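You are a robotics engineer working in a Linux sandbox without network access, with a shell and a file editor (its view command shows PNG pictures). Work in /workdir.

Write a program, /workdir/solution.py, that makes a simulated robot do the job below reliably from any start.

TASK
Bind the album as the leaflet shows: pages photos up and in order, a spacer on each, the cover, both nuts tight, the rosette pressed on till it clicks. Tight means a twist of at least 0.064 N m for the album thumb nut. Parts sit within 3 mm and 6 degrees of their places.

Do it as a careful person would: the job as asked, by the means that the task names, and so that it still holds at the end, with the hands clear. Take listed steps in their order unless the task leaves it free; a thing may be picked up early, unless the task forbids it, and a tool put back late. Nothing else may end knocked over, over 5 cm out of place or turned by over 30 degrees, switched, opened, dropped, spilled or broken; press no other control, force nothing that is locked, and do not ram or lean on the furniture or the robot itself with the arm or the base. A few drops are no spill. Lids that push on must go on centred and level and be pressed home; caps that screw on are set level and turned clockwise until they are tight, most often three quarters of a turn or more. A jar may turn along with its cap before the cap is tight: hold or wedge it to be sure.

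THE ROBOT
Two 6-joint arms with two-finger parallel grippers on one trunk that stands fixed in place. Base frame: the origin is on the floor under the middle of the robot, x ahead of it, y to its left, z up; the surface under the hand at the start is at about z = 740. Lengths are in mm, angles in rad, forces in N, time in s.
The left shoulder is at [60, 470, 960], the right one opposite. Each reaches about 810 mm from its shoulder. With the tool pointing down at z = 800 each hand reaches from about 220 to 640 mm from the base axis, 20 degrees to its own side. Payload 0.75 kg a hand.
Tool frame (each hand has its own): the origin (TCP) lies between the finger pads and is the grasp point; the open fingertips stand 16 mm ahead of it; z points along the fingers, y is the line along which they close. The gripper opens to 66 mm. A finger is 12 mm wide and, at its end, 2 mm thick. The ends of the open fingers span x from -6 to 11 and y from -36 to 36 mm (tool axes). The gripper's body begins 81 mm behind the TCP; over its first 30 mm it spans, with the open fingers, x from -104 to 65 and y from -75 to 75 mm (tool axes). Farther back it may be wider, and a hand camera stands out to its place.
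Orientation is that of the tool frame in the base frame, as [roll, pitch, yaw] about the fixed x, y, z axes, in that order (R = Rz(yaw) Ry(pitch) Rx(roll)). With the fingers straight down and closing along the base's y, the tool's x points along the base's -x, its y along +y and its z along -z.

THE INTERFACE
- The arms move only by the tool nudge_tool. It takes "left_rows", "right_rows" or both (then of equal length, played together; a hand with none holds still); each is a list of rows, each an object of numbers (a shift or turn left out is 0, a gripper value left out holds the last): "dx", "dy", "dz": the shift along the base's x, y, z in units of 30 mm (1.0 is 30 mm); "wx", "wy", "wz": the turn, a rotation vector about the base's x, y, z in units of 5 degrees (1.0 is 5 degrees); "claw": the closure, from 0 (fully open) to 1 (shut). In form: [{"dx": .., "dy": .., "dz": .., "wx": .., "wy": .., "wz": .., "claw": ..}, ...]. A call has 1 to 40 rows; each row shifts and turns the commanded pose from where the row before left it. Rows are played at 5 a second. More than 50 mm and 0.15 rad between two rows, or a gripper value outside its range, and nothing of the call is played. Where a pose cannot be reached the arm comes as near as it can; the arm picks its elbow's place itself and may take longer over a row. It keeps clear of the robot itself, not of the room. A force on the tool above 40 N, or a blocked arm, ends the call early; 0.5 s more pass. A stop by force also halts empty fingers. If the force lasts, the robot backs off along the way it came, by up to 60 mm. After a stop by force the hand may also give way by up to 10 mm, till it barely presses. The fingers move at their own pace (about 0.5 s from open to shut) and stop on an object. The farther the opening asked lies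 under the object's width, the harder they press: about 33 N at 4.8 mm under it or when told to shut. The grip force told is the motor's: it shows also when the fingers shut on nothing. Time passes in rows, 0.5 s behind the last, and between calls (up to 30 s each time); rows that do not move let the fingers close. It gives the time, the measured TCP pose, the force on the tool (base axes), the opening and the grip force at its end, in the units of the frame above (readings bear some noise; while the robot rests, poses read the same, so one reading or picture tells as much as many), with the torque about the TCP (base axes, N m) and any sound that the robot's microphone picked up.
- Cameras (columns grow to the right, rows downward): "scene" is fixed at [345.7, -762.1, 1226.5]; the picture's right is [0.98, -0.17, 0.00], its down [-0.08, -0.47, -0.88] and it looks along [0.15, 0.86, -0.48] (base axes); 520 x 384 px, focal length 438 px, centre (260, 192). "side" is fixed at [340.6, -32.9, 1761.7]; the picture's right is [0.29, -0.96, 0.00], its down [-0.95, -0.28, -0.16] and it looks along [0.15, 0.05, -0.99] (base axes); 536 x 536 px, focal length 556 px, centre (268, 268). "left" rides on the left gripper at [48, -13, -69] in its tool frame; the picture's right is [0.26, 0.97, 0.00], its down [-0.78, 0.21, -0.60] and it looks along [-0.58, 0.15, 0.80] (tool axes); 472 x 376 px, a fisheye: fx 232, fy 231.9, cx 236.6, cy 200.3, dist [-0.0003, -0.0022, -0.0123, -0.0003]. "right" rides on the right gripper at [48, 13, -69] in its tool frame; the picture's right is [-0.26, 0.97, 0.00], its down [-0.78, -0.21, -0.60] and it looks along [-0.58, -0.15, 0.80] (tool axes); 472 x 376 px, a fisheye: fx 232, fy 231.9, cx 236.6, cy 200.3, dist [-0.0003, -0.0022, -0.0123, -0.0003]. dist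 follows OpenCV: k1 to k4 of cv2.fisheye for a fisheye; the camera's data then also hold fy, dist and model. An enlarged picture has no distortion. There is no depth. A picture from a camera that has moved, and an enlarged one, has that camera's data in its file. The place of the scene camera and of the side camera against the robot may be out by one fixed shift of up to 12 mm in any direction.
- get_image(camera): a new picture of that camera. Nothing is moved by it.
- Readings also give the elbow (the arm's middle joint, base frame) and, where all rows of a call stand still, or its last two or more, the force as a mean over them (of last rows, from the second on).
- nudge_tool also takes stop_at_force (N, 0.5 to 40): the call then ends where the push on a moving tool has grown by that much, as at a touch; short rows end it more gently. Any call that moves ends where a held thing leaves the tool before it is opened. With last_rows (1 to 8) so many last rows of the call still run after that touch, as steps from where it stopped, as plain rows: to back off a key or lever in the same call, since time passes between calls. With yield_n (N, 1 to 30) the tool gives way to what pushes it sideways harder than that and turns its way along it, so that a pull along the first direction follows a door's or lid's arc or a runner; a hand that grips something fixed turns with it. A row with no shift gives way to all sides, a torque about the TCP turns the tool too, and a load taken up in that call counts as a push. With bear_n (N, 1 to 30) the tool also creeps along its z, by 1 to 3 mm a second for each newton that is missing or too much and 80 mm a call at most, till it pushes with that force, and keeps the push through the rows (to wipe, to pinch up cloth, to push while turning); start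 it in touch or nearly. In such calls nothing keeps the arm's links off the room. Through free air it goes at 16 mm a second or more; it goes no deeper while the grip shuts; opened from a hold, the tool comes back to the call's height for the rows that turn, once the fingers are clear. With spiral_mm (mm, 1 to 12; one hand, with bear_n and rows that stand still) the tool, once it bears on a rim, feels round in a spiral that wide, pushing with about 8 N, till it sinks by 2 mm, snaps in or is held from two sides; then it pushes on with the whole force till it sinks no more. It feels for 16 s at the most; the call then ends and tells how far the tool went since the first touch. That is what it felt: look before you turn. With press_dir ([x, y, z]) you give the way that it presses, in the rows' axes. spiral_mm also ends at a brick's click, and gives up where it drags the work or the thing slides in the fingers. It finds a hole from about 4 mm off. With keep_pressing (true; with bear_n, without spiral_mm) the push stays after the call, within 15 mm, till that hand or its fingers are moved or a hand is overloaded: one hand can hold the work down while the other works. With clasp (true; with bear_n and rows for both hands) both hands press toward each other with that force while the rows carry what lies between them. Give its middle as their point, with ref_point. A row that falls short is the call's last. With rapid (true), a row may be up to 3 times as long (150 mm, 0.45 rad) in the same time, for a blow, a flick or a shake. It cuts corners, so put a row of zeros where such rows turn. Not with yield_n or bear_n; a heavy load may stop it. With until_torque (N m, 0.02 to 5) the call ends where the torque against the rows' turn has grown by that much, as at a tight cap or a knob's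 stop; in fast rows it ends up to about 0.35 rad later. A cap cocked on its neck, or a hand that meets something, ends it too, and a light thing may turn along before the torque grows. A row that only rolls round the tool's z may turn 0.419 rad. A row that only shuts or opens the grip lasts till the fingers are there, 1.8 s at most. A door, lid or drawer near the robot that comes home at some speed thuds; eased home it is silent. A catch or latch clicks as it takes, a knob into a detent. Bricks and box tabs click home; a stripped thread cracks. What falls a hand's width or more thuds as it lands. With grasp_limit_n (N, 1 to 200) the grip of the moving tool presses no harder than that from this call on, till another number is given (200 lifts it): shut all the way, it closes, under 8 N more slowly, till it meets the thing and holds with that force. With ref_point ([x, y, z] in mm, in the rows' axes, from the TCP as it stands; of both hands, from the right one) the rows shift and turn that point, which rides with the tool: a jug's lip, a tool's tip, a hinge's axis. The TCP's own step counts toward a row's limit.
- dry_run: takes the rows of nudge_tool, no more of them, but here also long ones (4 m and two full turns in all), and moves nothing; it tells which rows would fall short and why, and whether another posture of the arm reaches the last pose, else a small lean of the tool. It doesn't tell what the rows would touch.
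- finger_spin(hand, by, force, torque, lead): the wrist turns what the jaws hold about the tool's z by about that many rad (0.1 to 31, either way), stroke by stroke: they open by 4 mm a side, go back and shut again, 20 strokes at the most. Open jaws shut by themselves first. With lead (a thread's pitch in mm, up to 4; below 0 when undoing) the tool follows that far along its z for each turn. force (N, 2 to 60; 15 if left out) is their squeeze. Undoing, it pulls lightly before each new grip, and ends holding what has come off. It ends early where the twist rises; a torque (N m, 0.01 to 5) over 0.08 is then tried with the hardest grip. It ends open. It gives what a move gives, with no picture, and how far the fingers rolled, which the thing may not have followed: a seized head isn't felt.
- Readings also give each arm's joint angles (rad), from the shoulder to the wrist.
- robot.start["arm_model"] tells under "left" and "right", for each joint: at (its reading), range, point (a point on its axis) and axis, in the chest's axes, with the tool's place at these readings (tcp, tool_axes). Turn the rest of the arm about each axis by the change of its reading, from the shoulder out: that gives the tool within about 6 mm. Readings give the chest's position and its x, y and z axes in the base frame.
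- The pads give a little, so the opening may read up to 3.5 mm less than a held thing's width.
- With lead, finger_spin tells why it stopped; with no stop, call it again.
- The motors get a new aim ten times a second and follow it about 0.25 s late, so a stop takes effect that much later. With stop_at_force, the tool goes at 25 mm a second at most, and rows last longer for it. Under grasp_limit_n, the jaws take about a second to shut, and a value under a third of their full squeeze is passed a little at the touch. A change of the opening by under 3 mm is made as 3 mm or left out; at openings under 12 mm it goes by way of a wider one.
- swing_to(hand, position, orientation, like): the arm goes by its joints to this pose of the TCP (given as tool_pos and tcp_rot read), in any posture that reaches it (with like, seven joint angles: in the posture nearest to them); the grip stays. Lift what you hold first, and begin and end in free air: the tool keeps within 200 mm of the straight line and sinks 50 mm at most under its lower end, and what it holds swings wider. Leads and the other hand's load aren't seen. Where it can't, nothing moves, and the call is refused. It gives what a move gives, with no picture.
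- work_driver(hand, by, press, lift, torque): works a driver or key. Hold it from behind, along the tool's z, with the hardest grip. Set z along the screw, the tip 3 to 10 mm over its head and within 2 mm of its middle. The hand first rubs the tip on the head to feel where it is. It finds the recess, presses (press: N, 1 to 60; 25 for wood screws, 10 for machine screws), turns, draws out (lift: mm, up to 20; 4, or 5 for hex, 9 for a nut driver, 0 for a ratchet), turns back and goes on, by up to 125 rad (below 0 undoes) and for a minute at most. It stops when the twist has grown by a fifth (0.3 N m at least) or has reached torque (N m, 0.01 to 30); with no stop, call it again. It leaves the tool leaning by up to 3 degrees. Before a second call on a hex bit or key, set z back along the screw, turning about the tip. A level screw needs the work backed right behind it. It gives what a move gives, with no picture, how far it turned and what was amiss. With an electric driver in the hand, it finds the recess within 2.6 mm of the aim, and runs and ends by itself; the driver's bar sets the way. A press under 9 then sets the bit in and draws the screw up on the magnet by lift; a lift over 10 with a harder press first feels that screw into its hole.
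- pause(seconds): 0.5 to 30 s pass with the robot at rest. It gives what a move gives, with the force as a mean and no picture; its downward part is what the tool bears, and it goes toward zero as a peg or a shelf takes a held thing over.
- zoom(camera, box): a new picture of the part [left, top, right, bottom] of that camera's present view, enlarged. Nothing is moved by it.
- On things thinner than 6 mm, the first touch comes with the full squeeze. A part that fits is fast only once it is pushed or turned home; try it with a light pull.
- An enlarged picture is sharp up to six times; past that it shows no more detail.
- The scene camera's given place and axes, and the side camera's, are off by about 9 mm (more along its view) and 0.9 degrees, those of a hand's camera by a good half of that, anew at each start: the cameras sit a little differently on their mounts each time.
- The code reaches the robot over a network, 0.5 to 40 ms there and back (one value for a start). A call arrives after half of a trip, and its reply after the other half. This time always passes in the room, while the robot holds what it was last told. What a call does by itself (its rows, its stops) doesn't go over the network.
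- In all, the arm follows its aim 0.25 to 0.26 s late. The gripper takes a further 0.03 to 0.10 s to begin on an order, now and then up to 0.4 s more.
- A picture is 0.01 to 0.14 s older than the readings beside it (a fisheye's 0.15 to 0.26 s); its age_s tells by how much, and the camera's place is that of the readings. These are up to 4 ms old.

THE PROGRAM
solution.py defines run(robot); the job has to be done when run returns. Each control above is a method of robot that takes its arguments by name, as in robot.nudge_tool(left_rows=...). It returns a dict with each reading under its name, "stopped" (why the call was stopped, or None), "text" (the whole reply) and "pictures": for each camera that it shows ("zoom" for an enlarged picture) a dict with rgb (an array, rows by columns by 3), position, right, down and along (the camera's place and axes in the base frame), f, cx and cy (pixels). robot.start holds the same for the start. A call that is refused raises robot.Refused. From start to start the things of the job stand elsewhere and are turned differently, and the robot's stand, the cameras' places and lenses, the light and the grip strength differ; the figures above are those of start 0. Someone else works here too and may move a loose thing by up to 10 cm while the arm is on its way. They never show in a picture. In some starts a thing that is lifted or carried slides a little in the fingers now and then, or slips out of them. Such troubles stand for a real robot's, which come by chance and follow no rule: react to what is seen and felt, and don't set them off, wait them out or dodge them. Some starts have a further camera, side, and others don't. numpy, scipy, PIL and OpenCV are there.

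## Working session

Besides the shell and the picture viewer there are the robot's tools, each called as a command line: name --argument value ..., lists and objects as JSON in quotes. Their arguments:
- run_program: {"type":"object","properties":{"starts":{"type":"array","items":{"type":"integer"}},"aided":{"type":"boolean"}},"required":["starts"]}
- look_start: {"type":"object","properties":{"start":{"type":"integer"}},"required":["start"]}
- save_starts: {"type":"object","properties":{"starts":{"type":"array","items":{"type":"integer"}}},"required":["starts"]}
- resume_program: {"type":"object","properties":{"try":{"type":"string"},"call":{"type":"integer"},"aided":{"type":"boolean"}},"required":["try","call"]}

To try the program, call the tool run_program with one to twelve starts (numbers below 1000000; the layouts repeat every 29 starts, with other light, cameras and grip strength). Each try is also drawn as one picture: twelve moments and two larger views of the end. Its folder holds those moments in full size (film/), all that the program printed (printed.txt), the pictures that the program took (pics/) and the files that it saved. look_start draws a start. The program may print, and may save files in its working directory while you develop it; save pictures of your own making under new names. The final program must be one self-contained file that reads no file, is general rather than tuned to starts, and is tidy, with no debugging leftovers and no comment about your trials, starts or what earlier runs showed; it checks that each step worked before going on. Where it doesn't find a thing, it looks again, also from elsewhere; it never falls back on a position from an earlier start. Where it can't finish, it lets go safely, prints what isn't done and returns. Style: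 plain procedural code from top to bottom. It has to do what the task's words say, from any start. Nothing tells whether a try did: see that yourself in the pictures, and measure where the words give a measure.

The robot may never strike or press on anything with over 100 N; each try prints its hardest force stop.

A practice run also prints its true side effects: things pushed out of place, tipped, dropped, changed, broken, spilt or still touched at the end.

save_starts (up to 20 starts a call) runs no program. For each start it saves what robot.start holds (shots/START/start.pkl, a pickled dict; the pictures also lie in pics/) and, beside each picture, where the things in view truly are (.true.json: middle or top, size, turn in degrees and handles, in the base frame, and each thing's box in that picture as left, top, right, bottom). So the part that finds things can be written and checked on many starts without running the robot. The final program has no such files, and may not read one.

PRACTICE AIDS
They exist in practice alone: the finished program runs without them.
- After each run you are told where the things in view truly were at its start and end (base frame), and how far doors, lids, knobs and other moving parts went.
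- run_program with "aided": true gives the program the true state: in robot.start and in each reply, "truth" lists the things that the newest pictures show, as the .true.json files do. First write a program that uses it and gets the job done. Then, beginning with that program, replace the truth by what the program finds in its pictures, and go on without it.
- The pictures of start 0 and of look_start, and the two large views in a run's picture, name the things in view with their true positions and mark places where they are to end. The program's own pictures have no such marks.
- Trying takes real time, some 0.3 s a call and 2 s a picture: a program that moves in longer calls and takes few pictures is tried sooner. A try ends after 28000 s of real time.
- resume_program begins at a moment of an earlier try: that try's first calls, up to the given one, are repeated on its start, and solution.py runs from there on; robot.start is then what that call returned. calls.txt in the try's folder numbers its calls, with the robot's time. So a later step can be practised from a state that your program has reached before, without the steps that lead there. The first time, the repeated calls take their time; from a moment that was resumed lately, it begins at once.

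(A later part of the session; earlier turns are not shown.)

```bash
cd /workdir && cat b_see.py c_plan.py
```

```text
# ---------------------------------------------------------- finding things

COLOURS = {'red': (190, 46, 58), 'cream': (214, 197, 160), 'green': (102, 135, 87), 'pink': (222, 150, 152),
           'blue': (62, 86, 130), 'tan': (200, 162, 110), 'grey': (62, 56, 50)}


def circle(x, y, z, radius, count):
    angles = np.linspace(0, 2 * np.pi, count, endpoint=False)
    out = np.stack([np.cos(angles), np.sin(angles), 0 * angles], -1)
    return [x, y, z] + radius * out, np.cross(UP, out)


def card(half, thick, zones, bumps=(), holes_y=20, turns=1, squeeze=20, depth=5.5):
    """A flat part: x runs along it, y toward its spine, z up from its underside. Bumps are (middle, half sizes, top)."""
    x, y = half
    lines = segments(*[((-s * (x - 4), -s * y, thick), (s * (x - 4), -s * y, thick), 4) for s in (1, -1)],
                     *[((s * x, -s * (y - 2), thick), (s * x, s * (y - 2), thick), 2) for s in (1, -1)])
    holes = [circle(side * POST_X, holes_y, thick, 2.9, 10) for side in (1, -1) if holes_y is not None]
    return SimpleNamespace(half=np.array(half, float), thick=thick, blocks=[((0, 0), half, thick), *bumps], round=False,
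                           zones=zones, edges=[np.concatenate(part) for part in zip(lines, *holes)], slack=1,
                           holes_y=holes_y, turns=turns, squeeze=squeeze, depths=(depth, 0),
                           offsets=(0, -12, -24, -34, 12, 24, 34))


def disc(radius, height, colour, slack, depth, *rims):
    """A round part, with rims as (radius, height)."""
    half = np.array([radius, radius], float)
    return SimpleNamespace(half=half, thick=rims[0][1], blocks=[((0, 0), half, height)], round=True,
                           zones=[(colour, (radius, -radius, radius), None)], slack=slack,
                           edges=[np.concatenate(part) for part in zip(*(circle(0, 0, z, r, 40) for r, z in rims))],
                           holes_y=None, turns=48, squeeze=15, depths=(depth,), offsets=(0, -0.33 * radius, -0.6 * radius))


def page(colour):
    return card((60, 28), 2, [(colour, (60, -28, 28), (46, -21.5, 7))], [((0, -7.25), (46, 14.25), 5)])


KINDS = {colour + ' page': page(colour) for colour in PAGE_ORDER} | {
    'spacer': card((60, 8), 3, [('tan', (60, -8, 8), None)], holes_y=0, turns=2, squeeze=28, depth=3),
    'front cover': card((61, 29), 3, [('red', (61, 10.5, 29), None), ('grey', (61, -29, 10.5), None)],
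                        [((0, STUD_Y), (2.5, 2.5), 8)], squeeze=26),
    'back cover': card((61, 29), 3, [('grey', (61, -29, 29), None)],
                       [((side * POST_X, POST_Y), (2.5, 2.5), POST_TOP) for side in (1, -1)], holes_y=None),
    'nut': disc(9, 11.5, 'brass', 1, -2.5, (8.3, 11.5)),
    'rosette': disc(15, 12, 'red', 1.8, -1.5, (14.7, 6), (5.3, 10.5))}
FALLEN_NUT = SimpleNamespace(half=np.array([6.0, 9.0]), thick=18, blocks=[((0, 0), (6, 9), 18)], round=False,
                             holes_y=None, turns=1, squeeze=15, depths=(-2,), offsets=(0,))


def underside(kind):
    """Points all over the underside of a kind of thing."""
    return np.mgrid[-1:1:41j, -1:1:15j, 0:1].reshape(3, -1).T * np.r_[kind.half, 0]


def lowest_corner(kind, pose):
    points = apply(pose, underside(kind))
    return points[points[:, 2].argmin()]


def ground_under(place):
    return 0.0 if (abs(place[:2]) < BOARD_HALF).all() else TABLE


def likeness(rgb, colour, on_board):
    """How much each pixel looks like a colour, in light or in shade."""
    if colour == 'brass':
        red, green, blue = np.moveaxis(rgb, -1, 0)
        yellow = np.clip(((2 * green - red - blue) / (green + 40) - 0.08) / 0.08, 0, 1) * (red > 0.97 * green)
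        return np.maximum(yellow, on_board & (green > 0.95 * red) & (green > 190))
    ratio = np.log((np.maximum(rgb, 0) + 3) / np.add(COLOURS[colour], 3))
    level = ratio.mean(-1)
    hue = np.linalg.norm(ratio - level[..., None], axis=-1) / (0.33 if colour in ('red', 'blue') else 0.17)
    own = np.exp(-hue ** 4) * (level > (-0.95 if colour == 'cream' else -1.4)) * (level < 0.5)
    if colour == 'tan':
        level = np.nan_to_num(level, nan=-3)
        own *= ~on_board | (level - ndimage.grey_opening(level, 13) > 0.22)
    return own


def stencil(kind, zone, yaw):
    """Weights that add up a colour inside a zone of a part and take off that around it."""
    reach = (np.hypot(*kind.half) + 8) // PIXEL * PIXEL
    u, v = np.mgrid[-reach:reach + 1:PIXEL, -reach:reach + 1:PIXEL]
    x, y = u * np.cos(yaw) + v * np.sin(yaw), v * np.cos(yaw) - u * np.sin(yaw)

    def outside(half, low, high):
        return np.hypot(x, y) - half if kind.round else np.maximum(abs(x) - half, np.maximum(low - y, y - high))

    distance = outside(*zone[1])
    if zone[2]:
        distance = np.maximum(distance, -outside(*zone[2]))
    inner, outer = np.clip(-distance / PIXEL, 0, 1), np.clip(distance / PIXEL, 0, 1) * (distance < 8)
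    return (inner / inner.sum() - 1.4 * outer / outer.sum()).astype(np.float32)


def search(view, kind, plane, reach, any_turn=True):
    """Poses near plane, and level with it, at which a view shows a kind of thing: (score, pose), best first."""
    span = (reach + np.hypot(*kind.half) + 8) // PIXEL * PIXEL
    u, v = np.mgrid[-span:span + 1:PIXEL, -span:span + 1:PIXEL]
    points = np.stack([u, v, 0 * u + kind.thick], -1)
    rgb = sample(cv2.GaussianBlur(view.rgb, (5, 5), 1), view.picture, view.board @ plane, points)
    place, unseen = apply(plane, points), np.isnan(rgb[..., 0])
    on_board = (abs(place[..., :2]) < BOARD_HALF + 3).all(-1) & (place[..., 2] < 16)
    maps = [np.where(unseen, 0.3, likeness(rgb, zone[0], on_board)).astype(np.float32) for zone in kind.zones]
    yaws = [0] if kind.round else np.radians(np.arange(0, 360 / kind.turns, 6) if any_turn else np.arange(-8, 9, 4))
    scores = np.array([np.mean([cv2.filter2D(own, -1, stencil(kind, zone, yaw))
                                for own, zone in zip(maps, kind.zones)], 0) for yaw in yaws])
    best, found = scores.max(0) * (np.hypot(u, v) <= reach), []
    while best.max() > 0.3 and len(found) < 8:
        at = np.unravel_index(best.argmax(), best.shape)
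        pose = flat(u[at], v[at], 0, yaws[scores[(slice(None), *at)].argmax()])
        found.append((best[at], plane @ pose))
        best[(abs(apply(inv(pose), points)[..., :2]) < 1.6 * kind.half + 4).all(-1)] = 0
    return found


def contrast(view, kind):
    """The image that edges are looked for in. For flat parts hue counts most, as prints and shadows change little of it."""
    image = np.log(np.maximum(view.rgb, 0) + 25)
    return image if kind.round else 4 * image - 3 * image.mean(2, keepdims=True)


def edge_strength(view, image, kind, poses):
    """The mean contrast across a thing's edges, for each of some poses."""
    points, along = kind.edges
    spots = np.array([points + np.cross(along, UP) * side + along * step for side in (-1, 1) for step in (-0.7, 0.7)])
    values = sample(image, view.picture, view.board, np.array([apply(pose, spots) for pose in poses]))
    strength = np.minimum(np.linalg.norm(values[:, 2:].mean(1) - values[:, :2].mean(1), axis=-1), 0.6)
    return np.nansum(strength, 1) / (np.isfinite(strength).sum(1) + 1)


def fit_edges(view, image, kind, pose, lift, tilt):
    """Fits a thing's edges, its height free by about lift mm and its tilt by tilt rad.

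    Returns the pose and the share of the edges in view that lie where they should; glare may hide part of a rim."""
    points, along = kind.edges
    across, guess = np.cross(along, UP), np.zeros(7)
    spread = np.diag(np.r_[4, 4, lift, np.broadcast_to(tilt, 2), 1e-4 if kind.round else 0.06, 0.2] ** 2)

    def pose_of(p):
        return view.board @ pose @ frame(rot(p[3:6]) * np.r_[1 + p[6] / kind.half, 1], p[:3])

    for reach in (4, 2.5, 1.5, 1.2):
        offsets = np.arange(-reach, reach + 0.01, 0.2)
        values = profiles(image, view.picture, pose_of(guess), points, along, across, offsets, 0.8)
        seen = np.isfinite(values).all((1, 2))
        slope = np.linalg.norm(ndimage.gaussian_filter1d(values, 1.5, axis=1, order=1, mode='nearest'), axis=-1)
        offset, height = peaks(slope * np.exp(-0.3 * (offsets / reach) ** 2), offsets)
        ok = seen & (height > (0.015 if kind.round else 0.02))
        if ok.sum() < 10:
            return pose, 0
        guess, _, miss = fit_lines(view.picture, pose_of, np.zeros(7), spread, guess, points[ok], along[ok],
                                   (points + across * offset[:, None])[ok], 0.5)
    shown = max(ok.sum(), 0.6 * seen.sum()) if kind.round else seen.sum()
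    return pose @ frame(rot(guess[3:6]), guess[:3]), (abs(miss) < kind.slack).sum() / shown


def refine(view, kind, guesses, lift, tilt, slide=12):
    """Fits of a thing's edges from some guesses, best first: (pose, quality). A flat part may be off lengthwise by slide mm."""
    image, fits = contrast(view, kind), []
    for guess in guesses:
        if not kind.round:
            slid = [guess @ flat(x, 0, 0) for x in range(-slide, slide + 1)]
            guess = slid[edge_strength(view, image, kind, slid).argmax()]
        fits.append(fit_edges(view, image, kind, guess, lift, tilt))
    return sorted(fits, key=lambda fit: -edge_strength(view, image, kind, [fit[0]])[0] * fit[1])


def colour_share(view, kind, pose, colour, extent, but=None):
    """How much of what shows of a zone of a flat part has a colour."""
    half, low, high = extent
    points = np.moveaxis(np.mgrid[2 - half:half - 1:2, low + 2:high - 1:1, kind.thick:kind.thick + 1][..., 0], 0, -1)
    rgb = sample(cv2.GaussianBlur(view.rgb, (5, 5), 1), view.picture, view.board @ pose, points)
    x, y = points[..., 0], points[..., 1]
    shown = np.isfinite(rgb[..., 0]) & ((abs(x) > but[0] + 3) | (y < but[1] - 3) | (y > but[2] + 3) if but else True)
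    return ((likeness(rgb, colour, np.False_) > 0.3) & shown).sum() / (shown.sum() + 1)


def is_sound(view, kind, pose, quality):
    """Whether a fit can be trusted: above ground, edges where they should be, the right colours, a page's photos up."""
    if kind.round:
        return quality > 0.8
    corner = lowest_corner(kind, pose)
    return (quality > 0.8 and corner[2] > ground_under(corner) - 8
            and all(colour_share(view, kind, pose, *zone) > 0.72 for zone in kind.zones)
            and all(colour_share(view, kind, pose, colour, photos) < 0.6 for colour, _, photos in kind.zones if photos))


def find_brass(view, place):
    """The middle of the tip of a post or of the stud, looked for near a place: (place, score)."""
    plane = flat(*place)
    camera = inv(view.board @ plane)[:3, 3]
    points = np.moveaxis(np.mgrid[-12:12.1:0.2, -12:12.1:0.2, 0:1][..., 0], 0, -1)
    red, green, blue = np.moveaxis(sample(view.rgb, view.picture, view.board @ plane, points), -1, 0) + 8
    glare = ndimage.binary_dilation((green > 205) & (green > 0.96 * red) & (green > 1.05 * blue), iterations=4)
    brass = np.maximum(np.clip((green / blue - 1.45) / 0.35, 0, 1), glare)
    patch = points[25:-25, 25:-25, :2]
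    distances = [np.linalg.norm(patch - camera[:2] * depth / (camera[2] + depth), axis=-1) - radius
                 for depth, radius in [(0, 1.8)] + [(depth, 2.4) for depth in range(2, 20)]]
    inner, outer = np.min(distances[:4], 0) < 0, (np.min(distances[:4], 0) < 1.5) & (np.min(distances, 0) > 0)
    weights = (inner / inner.sum() - outer / outer.sum()).astype(np.float32)
    scores = cv2.matchTemplate(np.nan_to_num(brass, nan=0.2).astype(np.float32), weights, cv2.TM_CCORR)
    at = np.unravel_index(scores.argmax(), scores.shape)
    return apply(plane, np.r_[(np.array(at) - 25) * 0.2, 0]), scores[at]


def find_fallen_nut(view, place):
    """The pose of a nut that lies on its side near a place, x toward its narrow foot; None if there is none."""
    plane, points = flat(*place), np.moveaxis(np.mgrid[-24:24.1:0.25, -24:24.1:0.25, 9:10][..., 0], 0, -1)
    rgb = sample(view.rgb, view.picture, view.board @ plane, points)
    brass = (likeness(rgb, 'brass', np.bool_(place[2] >= 0)) > 0.5) | (rgb[..., 1] + 8 > 1.9 * (rgb[..., 2] + 8))
    solid = ndimage.binary_fill_holes(ndimage.binary_closing(brass, iterations=3)).astype(np.uint8)
    labels, count = ndimage.label(cv2.morphologyEx(solid, cv2.MORPH_OPEN, cv2.getStructuringElement(2, (25, 25))))
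    if not count:
        return None
    spots = points[labels == np.bincount(labels[labels > 0]).argmax()][:, :2]
    spreads, axes = np.linalg.eigh(np.cov(spots.T))
    foot = axes[:, 0] * np.sign(stats.skew(spots @ axes[:, 0]))
    print('  fallen?', len(spots) / 16, np.sqrt(spreads).round(1), stats.skew(spots @ foot).round(2), foot.round(2), spots.mean(0).round(1))
    if 150 < len(spots) / 16 < 245 and spreads[0] < 0.66 * spreads[1] and stats.skew(spots @ foot) > 0.035:
        return plane @ flat(*spots.mean(0), 0, np.arctan2(foot[1], foot[0]))
    return None


# ---------------------------------------------------------------- planning

def base_pose(arm):
    """Pose of the robot's base in the board's frame."""
    return frame(rot(arm.calib[3:6]), arm.calib[:3])


def floor_under(place, margin=-1):
    """Height of the album, widened by a margin, the board or the table, whichever lies under a place."""
    if world.album is not None and (abs(apply(inv(world.album), place)[:2]) < KINDS['back cover'].half + margin).all():
        return world.stack
    return ground_under(place)


def obstacles(but, loose=True):
    """Boxes (poses, half sizes, tops) round all that is known to be there, but for one thing or all loose ones."""
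    boxes = world.fixtures + [(np.eye(4), BOARD_HALF, 0), (np.eye(4), 9 * BOARD_HALF, TABLE)]
    boxes += [(thing.pose @ flat(*middle, 0), half, thing.pose[2, 3] + top) for thing in world.things
              if thing is not but and thing.pose is not None and (loose or thing.bound)
              for middle, half, top in thing.kind.blocks]
    poses, halves, tops = zip(*boxes)
    return np.array([inv(pose) for pose in poses]), np.array(halves), np.array(tops)


def depths_in(points, boxes):
    """For each box and point: how far the point is inside the box's sides, and how far under its top."""
    poses, halves, tops = boxes
    local = points @ poses[:, :2, :3].transpose(0, 2, 1) + poses[:, None, :2, 3]
    inside = halves[:, None] - abs(local)
    return np.minimum(inside[..., 0], inside[..., 1]), tops[:, None] - points[:, 2]


def intrusion(points, boxes, margin):
    """How deep points reach into the boxes, widened by a margin."""
    inside, under = depths_in(points, boxes)
    return max(np.minimum(inside + margin, 3 * under).max(), 0)


def shortfall(points, boxes, margin):
    """How far points have to rise to be above the boxes, widened by a margin."""
    inside, under = depths_in(points, boxes)
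    return under[inside > -margin].max()


@functools.cache
def hand_points(opening):
    """Points all over the fingers and the gripper's body."""
    corners = np.reshape(finger_points(opening, [0, 4, 8, 13, 19, 26, 34, 43, 53, 65, 80]), (-1, 4, 3))
    body = [[x, y, -95] for x in range(-104, 66, 13) for y in (-22, -11, 0, 11, 22)] + [[-20, 75, -95], [-20, -75, -95]]
    return np.concatenate([np.linspace(corners[:, :2], corners[:, :1:-1], 5).reshape(-1, 3), body])


def lowest_finger(tip):
    return apply(tip, [[-4.9, 0, 0], [4.9, 0, 0]])[:, 2].min()


def crowding(arm, tip, opening, boxes):
    """What speaks against a pose for how deep the hand would reach into things. Off the board's sides is a wall."""
    points = apply(tip, hand_points(opening))
    free = np.maximum(BOARD_HALF + (10, 60), abs(tip[:2, 3]) + 26)
    beyond = np.max([points[:, 0] - free[0], abs(points[:, 1]) - free[1], base_pose(arm)[0, 3] + 200 - points[:, 0]], 0)
    return max(intrusion(points, boxes, 4), np.minimum(beyond, 92 - points[:, 2]).max()) ** 2 / 2


def strain(arm, tip):
    """How awkward a pose is for an arm; infinite where the arm cannot take it."""
    q = joints_for(arm, tip)
    room = np.minimum(q - arm.limits[:, 0], arm.limits[:, 1] - q)
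    if room[1] < 0.025 or room[2] < 0.2 or room[[3, 5]].min() < 0.1 or q[4] < 0.1:
        return np.inf
    return (max(0.2 - room[1], 0) / 0.08) ** 2 + (max(0.35 - q[4], 0) / 0.12) ** 2 + (q[5] > 0)


def effort(arm, tip, opening, boxes):
    cost = strain(arm, tip)
    return cost if cost == np.inf else cost + crowding(arm, tip, opening, boxes)


def cheapest(options):
    """Of some tuples, the one that begins with the least cost."""
    return min(options, key=lambda option: option[0])


def carrying_heights(arm, path):
    """Heights of the fingertips along a path of postures at which hand and load pass over everything."""
    load = apply(arm.held, underside(world.in_hand.kind))
    points, boxes = np.concatenate([hand_points(round(arm.opening)), load]), obstacles(world.in_hand)
    heights = [tip[2, 3] + shortfall(apply(tip, points), boxes, 22) + 12 for tip in (tip_pose(arm, q) for q in path)]
    return np.maximum(ndimage.maximum_filter1d(heights, 3), 18)


def round_grasp(post, yaw, lean):
    """Where the fingertips go to turn a nut on a post."""
    dip = 4.9 * np.sin(np.radians(lean))
    return flat(*post[:2], POST_TOP - 2.5, yaw) @ leaning([1.2 * dip, 0, dip], 0, lean)


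def stroke_yaws(arm, post, lean):
    """The longest clockwise run of yaws, up to a quarter turn, through which a hand can go round a post."""
    best, run = [], []
    for yaw in np.radians(np.arange(141, -142, -3)):
        run = run + [yaw] if strain(arm, round_grasp(post, yaw, lean)) < 4.6 else []
        best = max(best, run, key=len)
    return best[max(len(best) - 31, 0) // 2:][:31]


def opening_for(kind):
    return min(2 * kind.half[1] + (14 if kind.round else 10), 66)


def grasp_level(kind, pose, hold):
    """How far above a thing's underside the fingertips end: as deep as the hold asks and the floor allows."""
    if kind.round:
        return -hold.depth
    fingers = apply(pose, [[hold.offset, side * (kind.half[1] + out), 0] for side in (1, -1) for out in (1, 6)])
    return max(-hold.depth, *((floor_under(place) + 0.3 - place[2]) / pose[2, 2] for place in fingers))


def grasp_pose(kind, pose, hold, short=0):
    """Where the fingertips take a thing that lies at a pose, or so many mm short of that."""
    dip = 4.9 * np.sin(np.radians(hold.lean))
    return pose @ leaning([hold.offset + 0.6 * dip * kind.round, 0, grasp_level(kind, pose, hold) + dip + short],
                          hold.turn, hold.lean)


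def holds(kind):
    """The ways to hold a kind of thing, each with what speaks against it."""
    fair = kind.half[0] / 7 if kind.round else 22
    return [SimpleNamespace(lean=lean, offset=offset, turn=turn, depth=depth,
                            cost=((lean - 31) / 14) ** 2 + (max(lean - 37, 0) / 4) ** 2 + (offset / fair) ** 2
                            + 1.5 * (depth != kind.depths[0]))
            for lean in LEANS for offset in kind.offsets for depth in kind.depths
            for turn in ((0, np.pi) if kind.turns == 1 else (0,))]


def hindrance(arm, kind, pose, hold, boxes):
    """What stands in the fingers' way, and how little of a thing's edge they would get."""
    bite = kind.thick - grasp_level(kind, pose, hold)
    return crowding(arm, grasp_pose(kind, pose, hold), opening_for(kind), boxes) + (max(1.5 - bite, 0) / 0.4) ** 2


def best_turn(arm, kind, pose, hold, boxes=None):
    """Of the poses in which a thing looks the same, the easiest for a hold: (cost, pose)."""
    options = []
    for yaw in np.arange(kind.turns) * 2 * np.pi / kind.turns:
        turned = pose @ flat(0, 0, 0, yaw)
        tip = grasp_pose(kind, turned, hold)
        cost = strain(arm, tip) + 0.2 * abs(heading(tip))
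        options.append((cost + hindrance(arm, kind, turned, hold, boxes) if boxes and cost < np.inf else cost, turned))
    return cheapest(options)


def ways_to_take(kind, pose, boxes):
    """All ways to take a thing that lies at a pose: (cost, arm, hold, its pose for that hold)."""
    return [(hold.cost + cost, arm, hold, turned) for arm in world.arms.values() for hold in holds(kind)
            for cost, turned in [best_turn(arm, kind, pose, hold, boxes)]]


def free_spots(kind, boxes):
    """Bare places between the arms where a thing can be put down flat."""
    base, edge, spots = base_pose(world.arms['left']), -BOARD_HALF[0], []
    for yaw in (0,) if kind.round else (0, -0.45, 0.45, -0.9, 0.9):
        length = abs(apply(flat(0, 0, 0, yaw), underside(kind))[:, 0]).max()
        for x in edge + np.array([35, 65, 95, 130, -length - 12, -length - 40]):
            for y in base[1, 3] + np.arange(-120, 121, 12 if yaw == 0 and not kind.round else 24):
                spot = flat(x, y, 0 if x > edge else TABLE, yaw)
                if intrusion(apply(spot, underside(kind)), boxes, 9) < 0.1:
                    spots.append(spot)
    return spots


def plan(thing, cost_at_goal, set_down):
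    """Chooses the arm and the hold for a thing, and a spot to leave it at where one arm cannot do all.

    cost_at_goal(arm, hold) tells how awkward the work with it would be. Returns (cost, arm, hold, pose, spot)."""
    kind, boxes = thing.kind, obstacles(thing)
    takes = ways_to_take(kind, thing.pose, boxes)
    gives = [np.inf if kind.round and hold.offset else cost_at_goal(arm, hold) for _, arm, hold, _ in takes]
    best = cheapest((take[0] + give + 100 * set_down, *take[1:], None) for take, give in zip(takes, gives))
    if best[0] > HANDOVER:
        firsts = sorted(takes, key=lambda take: take[0])[:4]
        seconds = sorted(((give + take[2].cost, *take[1:3]) for take, give in zip(takes, gives)),
                         key=lambda second: second[0])[:4]
        for spot in free_spots(kind, boxes):
            later = HANDOVER + (spot[2, 3] < 0) + min(cost + best_turn(arm, kind, spot, hold, boxes)[0]
                                                      for cost, arm, hold in seconds)
            for cost, arm, hold, pose in firsts:
                if cost + later < best[0]:
                    put, turned = best_turn(arm, kind, spot, hold, boxes)
                    best = cheapest([best, (cost + later + put, arm, hold, pose, turned)])
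    print('  plan', thing.name, round(best[0], 1), best[1].name, list(vars(best[2]).values())[:4], np.degrees(heading(best[3])).round(), None if best[4] is None else (best[4][:3, 3].round(), np.degrees(heading(best[4])).round()), 'hind', round(hindrance(best[1], kind, best[3], best[2], boxes), 1))
    return best


def easiest_spot(arm, thing, hold, tilts):
    """Of the free spots and some ways to leave a thing over them, the easiest for an arm: (cost, pose)."""
    boxes = obstacles(thing)
    poses = [spot @ tilt for spot in free_spots(KINDS[thing.name], boxes) for tilt in tilts]
    tips = [grasp_pose(thing.kind, pose, hold) for pose in poses]
    return cheapest((effort(arm, tip, opening_for(thing.kind), boxes), pose) for tip, pose in zip(tips, poses))


def plan_pinch(thing):
    """Chooses how to take a steeply leaning part by its faces, and where to leave it: (cost, arm, grasp, spot).

    The grasp is the tool's pose in the part's frame. The part still leans at the spot, and keels over there."""
    kind, boxes, up, steep = thing.kind, obstacles(thing), np.sign(thing.pose[2, 1]), np.radians(52)
    rim = frame(rot([-up * np.pi / 2, 0, 0]), [0, up * (kind.half[1] - 12), kind.thick / 2])
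    grasps = [rim @ leaning([x, 0, 0], turn, lean) for x in (0, -18, 18) for turn in (0, np.pi) for lean in LEANS]
    takes = sorted(((effort(arm, thing.pose @ grasp, 24, boxes) + abs(grasp[0, 3]) / 18, arm, grasp)
                    for arm in world.arms.values() for grasp in grasps), key=lambda take: take[0])[:4]
    tilt = frame(rot([up * steep, 0, 0]), kind.half[1] * np.array([0, up * (np.cos(steep) - 1), np.sin(steep)]) + 3 * UP)
    spots = [spot @ flat(0, 0, 0, yaw) @ tilt for spot in free_spots(kind, boxes) for yaw in (0, np.pi)]
    return cheapest((cost + effort(arm, spot @ grasp, 30, boxes) + np.linalg.norm(gap(thing.pose, spot)[:3]) / 100,
                     arm, grasp, spot) for cost, arm, grasp in takes for spot in spots)


def plan_stroke(kind, edge, way, length, boxes):
    """The easiest level stroke of the fingertips that shoves a point of an edge: (cost, arm, opening, start, end).

    Two tips side by side steer best. Shut ones, edgewise and tipped forward, get into a narrow gap."""
    ahead, top, best = np.arctan2(way[1], way[0]), edge[2] + kind.thick, (np.inf,)
    hands = [(ahead + turn, 0, kind.half[1], 0) for turn in (0, np.pi)]
    hands += [(yaw, 0, 0, length / 30) for yaw in np.radians(np.arange(-135, 136, 15))]
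    hands += [(ahead + turn, 0.55, 0, 1 + length / 30) for turn in (np.pi / 2, -np.pi / 2)]
    for arm, lean, (yaw, roll, opening, cost) in itertools.product(world.arms.values(), (10, 25, 36, 42), hands):
        tip = frame(rot(np.cross(UP, way) * roll), edge) @ leaning([0, 0, 0], yaw, lean)
        tip = raised(tip, max(floor_under(edge), edge[2] - 5) - lowest_finger(tip))
        points = apply(tip, hand_points(opening))
        low = points[(points[:, 2] < top + 0.5) & (np.linalg.norm(points - edge, axis=1) < 70)]
        reach = ((low - edge) @ way).max(initial=0)
        cost += max(strain(arm, flat(*way * run) @ tip) for run in (-reach - 5, length / 2 - reach, length - reach))
        for back, margin in ((reach + 5, 3.5), (2.2 if roll else reach + 1.5, 0.8)) if cost < best[0] else ():
            run = np.linspace(-back, length - reach, length // 8 + 2)[:, None] * way
            lift = shortfall((points + run[:, None]).reshape(-1, 3), boxes, margin) + 0.3
            start, end = (raised(flat(*step) @ tip, max(lift, 0)) for step in run[[0, -1]])
            slipping = (max(lowest_finger(start) - edge[2] - min(kind.thick, 5) + 1.4, 0) / 0.4) ** 2
            best = cheapest([best, (cost + 2 / margin + slipping + crowding(arm, end, opening, boxes), arm, opening, start, end)])
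    return best


def plan_shove(thing):
    """Chooses how to shove a thing to where it is easier to take: (cost, edge, arm, opening, start, end).

    A shove toward the robot is worth a try even where it leads to no good place. None is tried twice if others will do."""
    kind, boxes, best = thing.kind, obstacles(thing), (np.inf,)
    body, firm = apply(thing.pose, underside(kind)) + 4 * UP, obstacles(thing, loose=False)
    pushes = [(side * np.eye(3)[axis], slide) for side in (1, -1) for axis, slides in enumerate([(0,), (0, -20, 20, -45, 45)]) for slide in slides]
    for out, slide in pushes:
        way, edge = thing.pose[:3, :3] @ out * [1, 1, 0], apply(thing.pose, [slide, 0, 0] - out * np.r_[kind.half, 0])
        way, tries = way / np.linalg.norm(way), sum(np.linalg.norm((edge - old)[:2]) < 8 for old in thing.shoves)
        for length in (12, 24, 40, 60, 85, 110) if abs(slide) < kind.half[0] else ():
            cost = 12 * tries + length / 25 + abs(slide) * (length + 12) / 300
            bump = max(intrusion(body + way * run, firm, 0) for run in range(4, length + 1, 4)) - intrusion(body, firm, 0)
            if bump > 1.5 or cost > best[0]:
                break
            level = flat(*(thing.pose[:3, 3] + way * length)[:2], 0, heading(thing.pose))
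            height = shortfall(apply(level, underside(kind)), firm, 1)
            cost += min(height - shortfall(level[None, :3, 3], firm, -3), 12) / 1.5
            hope = 30 + 100 * max(way[0] - 0.3, 0) - min(length, 60) / 8
            cost += min(cheapest(ways_to_take(kind, raised(level, height), boxes))[0], hope)
            stroke = plan_stroke(kind, edge, way, length, boxes) if cost < best[0] else (np.inf,)
            best = cheapest([best, (cost + stroke[0], edge, *stroke[1:])])
    return best
```

```bash
cd /workdir && sed -n 1,400p d_work.py
```

```text
# ------------------------------------------------------------ looking round

def park(arm):
    if not arm.parked:
        travel(arm, base_pose(arm) @ leaning([320, arm.side * 290, BOARD_HEIGHT + 110], 0, 5), 100, opening=66)
        arm.parked = True


def call_up(arm):
    """Gives one arm the whole board."""
    for other in world.arms.values():
        if other is not arm:
            park(other)
    arm.parked = False


def look_from(arm, poses, height=SAFE):
    """A view with open fingers from the first of some poses that the arm takes with ease."""
    call_up(arm)
    travel(arm, min(poses, key=lambda pose: max(strain(arm, pose), 3)), height, opening=66)
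    return look(arm)


def look_after_work(arm):
    """A look after work that may have shifted the board; the other arm and the things on the table are told."""
    doubt, before = np.diag(np.r_[2, 2, 0, 0, 0, 0.003, np.zeros(9)] ** 2), base_pose(arm)
    arm.spread = arm.spread + doubt
    view = look(arm)
    drift = base_pose(arm) @ inv(before)
    for other in world.arms.values():
        if other is not arm:
            other.calib = np.r_[gap(np.eye(4), drift @ base_pose(other)), other.calib[6:]]
            other.spread = other.spread + doubt / 8
    for thing in world.things:
        if thing.pose is not None and thing.pose[2, 3] == TABLE:
            thing.pose = flat(*apply(drift, thing.pose[:3, 3])[:2], TABLE, heading(thing.pose))
    return view


def settled(view, kind, pose):
    """A fitted pose, moved along the line of sight onto what the thing lies on, and level unless clearly not."""
    place, ray = pose[:3, 3], apply(pose, kind.thick * UP) - inv(view.board)[:3, 3]
    if kind.round:
        on_album = floor_under(place + ray * (world.stack - place[2]) / ray[2], 15 if place[2] > 20 else -1) > 0
        for _ in range(2):
            askew = -1 < (abs(place[:2]) - BOARD_HALF).max() < kind.half[0] + 1
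            floor = world.stack if on_album else ASKEW if askew else ground_under(place)
            place = place + ray * (floor - place[2]) / ray[2]
        return flat(*place[:2], floor, heading(pose))
    if pose[2, 2] > np.cos(0.07):
        return flat(*place[:2], place[2] if place[2] > floor_under(place) + 2 else floor_under(place), heading(pose))
    corner = lowest_corner(kind, pose)
    lift = min(ground_under(corner) - corner[2], floor_under(corner) - corner[2], key=abs)
    return frame(pose[:3, :3], place + ray * lift / ray[2]) if -3 < lift < 8 else pose


def planes_for(view, kind, anywhere):
    """Where a thing may lie: (plane, reach, count of finds). Anywhere includes on others and against the posts."""
    below = inv(view.board)[:2, 3]
    if not anywhere:
        return [(flat(*below, 0 if kind.round or kind.holes_y is None else 5), 330, 8)]
    planes, slopes = [(flat(*below, height), 330, 8) for height in (5, 18, 32)], np.arange(0.1, 0.7, 0.15)
    if world.album is not None and not kind.round:
        for y, z, rolls in ((POST_Y, POST_TOP, np.arange(-1.1, 1.1, 0.08)), (-28, world.stack, slopes),
                            (28, world.stack, -slopes)):
            planes += [(world.album @ frame(rot([roll, 0, 0]), [0, y, z]), 60, 1) for roll in rolls]
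    return planes


def is_known(view, kind, pose, anywhere):
    """Whether a find is only a thing, or part of a thing, whose place is known."""
    eye = inv(view.board)[:3, 3]
    ray = apply(pose, kind.thick * UP) - eye
    for thing in world.things:
        if thing.pose is not None:
            aside = np.linalg.norm(np.cross(apply(thing.pose, thing.kind.thick * UP) - eye, ray)) / np.linalg.norm(ray)
            alike = thing.kind.round if kind.round else thing.kind is kind and not thing.bound
            inside = (abs(apply(inv(thing.pose), pose[:3, 3])[:2]) < thing.kind.half + 3).all()
            if alike and aside < 9 or inside and not anywhere:
                return True
    return False


def misses_at(thing, pose):
    """How often a thing could not be taken at a place."""
    return sum(np.linalg.norm(place[:2] - pose[:2, 3]) < 8 for place in thing.misses)


def take_stock(view, anywhere=False):
    """Looks for all things whose place is not known."""
    for name, kind in KINDS.items():
        missing = [thing for thing in world.things if thing.name == name and thing.pose is None]
        guesses = [pose for plane, reach, count in (planes_for(view, kind, anywhere) if missing else ())
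                   for score, pose in search(view, kind, plane, reach)[:count]
                   if score > (0.33 if anywhere else 0.4) and (abs(pose[:2, 3]) < BOARD_HALF + (150, 110)).all()]
        for pose, quality in refine(view, kind, guesses, *((5, 0.07) if anywhere else (3, 0.03))):
            if not missing or is_known(view, kind, pose, anywhere):
                continue
            lying = settled(view, kind, pose)
            if kind.round and misses_at(missing[0], lying) > 3:
                continue
            if (quality > (0.93 if kind.round else 0.86) and is_sound(view, kind, pose, quality)
                    or anywhere and name == 'nut' and find_fallen_nut(view, lying[:3, 3]) is not None):
                missing.pop(0).pose = lying
                print('  found', name, anywhere, round(quality, 2), pose[:3, 3].round(1), lying[:3, 3].round(1), np.degrees([heading(pose), np.arccos(min(pose[2, 2], 1))]).round(), truth_of(name))


def survey():
    """Looks from one place after another till every thing has been seen."""
    for dx, dy, height, anywhere in ((0, 0, 160, False), (-35, 40, 150, False), (0, 0, 130, True)):
        for x, y, lean in ((380, 260, 40), (540, 240, 33), (380, -50, 40), (380, -290, 40), (540, -280, 33),
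                           (280, -120, 25), (300, -340, 20), (300, 120, 25), (500, -60, 33)):
            if all(thing.pose is not None for thing in world.things):
                return
            arm = world.arms['left' if y > 0 else 'right']
            poses = [base_pose(arm) @ leaning([x + dx, y + dy, BOARD_HEIGHT + height], yaw, lean - less)
                     for yaw in (0, -0.3, -0.6) for less in (0, 10, 20)]
            take_stock(look_from(arm, poses, height), anywhere)
    if any(thing.pose is None for thing in world.things):
        raise Trouble('not found: ' + ', '.join(thing.name for thing in world.things if thing.pose is None))


def look_for(arm, thing):
    """Looks from above for a thing that has fallen or been moved near where the hand is."""
    print('  LOOK FOR', thing.name, tip_pose(arm)[:3, 3].round())
    thing.kind, thing.pose, arm.held = KINDS[thing.name], None, None
    grip(arm, arm.opening + 14)
    place, yaw = tip_pose(arm)[:2, 3], heading(tip_pose(arm))
    for height in (90, 140):
        if thing.pose is None:
            view = look_from(arm, [leaning(np.r_[place, height], yaw + turn, lean)
                                   for lean in (33, 42) for turn in (0, 0.4, -0.4)], height)
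            take_stock(view)
            take_stock(view, anywhere=True)


def sight(view, thing):
    """Finds a thing in a close view. False if it is no longer about where it was."""
    kind, planes = KINDS[thing.name], [raised(thing.pose, lift) for lift in (0, 5, -5)]
    if thing.pose[2, 2] < np.cos(0.05):
        planes += [thing.pose @ frame(rot([roll, 0, 0]), 0) for roll in (0.1, -0.1)]
    guesses = [thing.pose] + [pose for plane in planes for _, pose in search(view, kind, plane, 20, False)[:2]]
    fits = refine(view, kind, guesses, 3, 0.04)
    fallen = find_fallen_nut(view, thing.pose[:3, 3]) if thing.name == 'nut' and fits[0][1] < 0.9 else None
    if fallen is not None:
        thing.kind, thing.pose = FALLEN_NUT, fallen
        return True
    for pose, quality in fits:
        print('  sight', thing.name, round(quality, 2), (gap(thing.pose, pose) * K).round(1))
        if is_sound(view, kind, pose, quality):
            thing.kind, thing.pose = kind, settled(view, kind, pose)
            return True
    return False


def has_moved(before, pose):
    return np.linalg.norm(gap(before, pose) * (1, 1, 0.5, 40, 40, 40)) > 7


# ------------------------------------------------------ taking and leaving

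def holding(arm, kind):
    return abs(arm.opening - 2 * kind.half[1] + 1) < 4


def pick(arm, thing, hold):
    """Takes a thing, if it still lies about as it was last seen. After a miss it looks from elsewhere and digs deeper."""
    kind, before, misses = thing.kind, thing.pose, misses_at(thing, thing.pose)
    over = grasp_pose(kind, before, hold, 24 + 10 * (misses % 3))
    over = raised(over, max(shortfall(apply(over, hand_points(66)), obstacles(thing), 6) + 5, 0))
    if not sight(look_from(arm, [over]), thing):
        thing.misses.append(before[:3, 3])
        look_for(arm, thing)
        return False
    if thing.kind is not kind or has_moved(before, thing.pose):
        return False
    goal = grasp_pose(kind, thing.pose, hold)
    grip(arm, opening_for(kind))
    glide(arm, grasp_pose(kind, thing.pose, hold, 8))
    for _ in range(3):
        glide(arm, raised(goal, -min(misses, 1)), 3, free=False)
        miss = gap(tip_pose(arm), goal)
        if miss[2] > -1.3 and np.linalg.norm(miss[:2]) < 2.5:
            break
    if miss[2] > -4 and np.linalg.norm(miss[:2]) < 4.5:
        grip(arm, 0, kind.squeeze)
    print('  pick', thing.name, (miss * K).round(1), (gap(tip_pose(arm), goal) * K).round(1), arm.opening)
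    thing.misses.append(thing.pose[:3, 3])
    if not holding(arm, kind):
        grip(arm, opening_for(kind))
        return False
    x, _, z = apply(inv(thing.pose @ flat(0, 0, 0, hold.turn)), tip_pose(arm)[:3, 3])
    arm.held = arm.taken = inv(flat(0, 0, 0, hold.turn) @ leaning([x, 0, z], 0, hold.lean))
    arm.hold, world.in_hand = hold, thing
    return True


def measure_hold(arm, thing):
    """Looks how the thing sits in the fingers, where it may have pivoted or slid. False if it is not held properly."""
    kind = thing.kind
    if not holding(arm, kind):
        return False
    view = world.view = look(arm)
    if kind.round:
        pose, quality = refine(view, kind, [view.tip @ arm.held], 0.3, 0.015)[0]
    else:
        guesses = [view.tip @ frame(rot([0, pivot, 0]), 0) @ arm.held @ flat(0, 0, -slide)
                   for pivot in np.linspace(-0.24, 0.24, 7) for slide in (0, 3, 6)]
        pose, quality = refine(view, kind, guesses, 1, (0.015, 0.03))[0]
    print('  hold', round(quality, 2), (gap(np.eye(4), inv(view.tip @ arm.held) @ pose) * K).round(1), arm.opening)
    if quality < (0.35 if kind.round else 0.74):
        return False
    arm.held = inv(view.tip) @ pose
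    return True


def let_go(arm, thing, pose, floor):
    """Lowers the held thing till it is just above a pose, or the fingers just above a floor, and opens them."""
    goal = pose @ inv(arm.held)
    goal = raised(goal, max(floor - lowest_finger(goal), 0) + 1)
    if goal[2, 3] < tip_pose(arm)[2, 3] - 1:
        glide(arm, goal, free=False)
    print('  release', (gap(pose, tip_pose(arm) @ arm.held) * K).round(1))
    grip(arm, min(2 * thing.kind.half[1] + 8, 66))
    arm.held, thing.pose = None, pose


def put_down(arm, thing, spot):
    """Leaves the held thing at a spot; if it has slipped out, looks where it lies."""
    arm.held = arm.taken
    if holding(arm, thing.kind):
        travel(arm, raised(spot @ inv(arm.held), 14))
    if holding(arm, thing.kind):
        let_go(arm, thing, spot, floor_under(spot[:3, 3]))
        thing.misses = thing.misses[:-1]
    else:
        look_for(arm, thing)


def put_back(arm, thing):
    """Leaves the held thing where it came from or, if that was a poor place, at a free spot."""
    spot = thing.pose
    if spot[2, 2] < 1 or floor_under(spot[:3, 3], 35) > 0:
        turns = [flat(0, 0, 0, yaw) for yaw in np.arange(0, 2 * np.pi, np.pi / 6 if thing.kind.round else np.pi)]
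        spot = easiest_spot(arm, thing, arm.hold, turns)[1]
    put_down(arm, thing, spot)


def holes_at_posts(kind, pose):
    """For both holes of a flat part: the height, and the distance from the nearest post."""
    holes = apply(inv(world.album) @ pose, [[side * POST_X, kind.holes_y, 0] for side in (1, -1)])
    return np.array([holes[:, 2], np.hypot(abs(holes[:, 0]) - POST_X, holes[:, 1] - POST_Y)])


def lay_flat(thing):
    """Takes a part that leans steeply by its faces, and lets it keel over on a free spot. False if there is no way."""
    cost, arm, grasp, spot = plan_pinch(thing)
    print('  PINCH', round(cost, 1), arm.name, spot[:3, 3].round())
    if cost > 30:
        return False
    before = thing.pose @ grasp @ flat(0, 0, -32)
    call_up(arm)
    travel(arm, before, 80, opening=24)
    look(arm)
    glide(arm, thing.pose @ grasp, 4, free=False)
    grip(arm, 0, 15)
    print('  pinched', arm.opening, (gap(thing.pose @ grasp, tip_pose(arm)) * K).round(1), truth_of(thing.name))
    arm.held, world.in_hand = inv(tip_pose(arm)) @ thing.pose, thing
    travel(arm, spot @ inv(arm.held))
    grip(arm, 30)
    arm.held = None
    glide(arm, tip_pose(arm) @ flat(0, 0, -45), 6, free=False)
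    look_for(arm, thing)
    return True


def shove(thing, limit):
    """Shoves a thing by an edge to where it is easier to take. False if that costs over a limit, or it hangs on a post."""
    if thing.kind.holes_y is not None and (holes_at_posts(thing.kind, thing.pose).T < (POST_TOP - 2, 3.5)).all(1).any():
        return False
    cost, *stroke = plan_shove(thing)
    if cost > min(limit, 60):
        print('  NO SHOVE', cost)
        return False
    (edge, arm, opening, start, end), before = stroke, thing.pose
    print('  SHOVE', round(cost, 1), arm.name, opening, start[:3, 3].round(1), end[:3, 3].round(1), np.degrees(heading(start)).round())
    if sight(look_from(arm, [raised(start, max(SAFE - start[2, 3], 0))]), thing) and has_moved(before, thing.pose):
        return True
    thing.shoves.append(edge)
    grip(arm, opening, 10)
    glide(arm, raised(start, 6), 8)
    glide(arm, start, 3, free=False)
    print('  at start', (gap(start, tip_pose(arm)) * K).round(1))
    glide(arm, end, 4, free=False)
    print('  at end', (gap(end, tip_pose(arm)) * K).round(1))
    glide(arm, shifted(tip_pose(arm), np.r_[gap(end, start)[:3] * 0.2 + 4 * UP, 0, 0, 0]), 4, free=False)
    travel(arm, raised(tip_pose(arm), SAFE), opening=66)
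    look_after_work(arm)
    look_for(arm, thing)
    return True


def fetch(thing, cost_at_goal):
    """Gets a thing into the hand that is to fit it, and returns that arm.

    Where need be, the thing is first laid flat, shoved free, set on its foot or handed over."""
    tipped = [flat(0, 0, 10, yaw) @ frame(rot([0, 0.7, 0]), 0) @ flat(0, 0, -9) for yaw in np.arange(12) * np.pi / 6]
    for _ in range(16):
        survey()
        kind, misses = thing.kind, misses_at(thing, thing.pose)
        if kind.half[1] > 20 and abs(thing.pose[2, 1]) > 0.6 and lay_flat(thing):
            continue
        fallen, askew = kind is FALLEN_NUT, kind.round and thing.pose[2, 3] == ASKEW
        cost, arm, hold, thing.pose, spot = plan(
            thing, (lambda arm, hold: easiest_spot(arm, thing, hold, tipped)[0]) if fallen else cost_at_goal, askew)
        trouble = hindrance(arm, kind, thing.pose, hold, obstacles(thing)) if cost < np.inf else cost
        trouble += 8 * max(misses - 1, 0)
        if trouble > 7 and shove(thing, trouble + 5):
            continue
        if cost == np.inf:
            raise Trouble('the %s is out of reach' % thing.name)
        if not pick(arm, thing, hold):
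            continue
        if spot is None and not fallen:
            return arm
        put_down(arm, thing, easiest_spot(arm, thing, hold, tipped)[1] if spot is None else spot)
        if spot is None and thing.kind is FALLEN_NUT:
            look_for(arm, thing)
    raise Trouble('the %s could not be picked up' % thing.name)


def lower_onto(arm, thing, goal, depth):
    """Rehearses the way down to just over a pose of the held thing, then goes depth mm past that pose.

    Returns where the thing has got to, or None if it is not held properly."""
    bias = 0
    for height in (13, 6) if thing.kind.round else (6,):
        bias = come_down(arm, raised(goal, height) @ inv(arm.held), bias)
        print('  above', (gap(goal, tip_pose(arm) @ arm.held) * K).round(1))
    if measure_hold(arm, thing):
        come_down(arm, raised(goal, 6) @ inv(arm.held), bias, 6 + depth, sway=not thing.kind.round)
        if measure_hold(arm, thing):
            print('  in', (gap(goal, tip_pose(arm) @ arm.held) * K).round(1))
            return tip_pose(arm) @ arm.held
    return None


# ---------------------------------------------------------------- the stack

def layer_pose(kind, height):
    """Where a flat part belongs when its underside is at this height."""
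    return world.album @ flat(0, POST_Y - kind.holes_y, height)


def post_place(side):
    return apply(world.album, [side * POST_X, POST_Y, POST_TOP])


def at_posts(kind, pose):
    """Of a flat part's two holes: the greater height, and the greater distance from the nearest post."""
    return holes_at_posts(kind, pose).max(1)


def thread(arm, thing, turn):
    """Brings the held part's holes over the posts and lowers it onto their tips. True once it is on both."""
    kind = thing.kind
    travel(arm, layer_pose(kind, POST_TOP + 16) @ turn @ inv(arm.held))
    for dx, dy in ((0, 0), (0, 0), (0, 0), (0, 0.9), (0, -0.9)):
        goal = flat(dx, dy, 0) @ layer_pose(kind, POST_TOP) @ turn
        if not measure_hold(arm, thing) or strain(arm, goal @ inv(arm.held)) > 20:
            return False
        reached = lower_onto(arm, thing, goal, 5)
        if reached is None:
            return False
        height, miss = at_posts(kind, reached)
        if height < POST_TOP - 1.8 and miss < 5:
            return True
        glide(arm, raised(tip_pose(arm), 16))
    return False


def work_down(arm, thing, turn):
    """Works a threaded part past the ledges under the posts' threads, and leaves it on the stack."""
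    kind, level = thing.kind, LEDGE + 2.5
    for _ in range(3):
        wriggle(arm, layer_pose(kind, max(LEDGE - 4.5, world.stack - 1)) @ turn @ inv(arm.held))
        if not measure_hold(arm, thing):
            break
        print('  down', np.round(at_posts(kind, tip_pose(arm) @ arm.held), 1), (gap(layer_pose(kind, 0) @ turn, tip_pose(arm) @ arm.held) * K).round(1))
        if at_posts(kind, tip_pose(arm) @ arm.held)[0] < LEDGE - 0.9:
            level = max(world.stack, 7)
            break
        glide(arm, layer_pose(kind, level) @ turn @ inv(arm.held), 3, free=False)
    let_go(arm, thing, layer_pose(kind, level) @ turn, level)
    thing.pose = None


def rub_down(thing):
```

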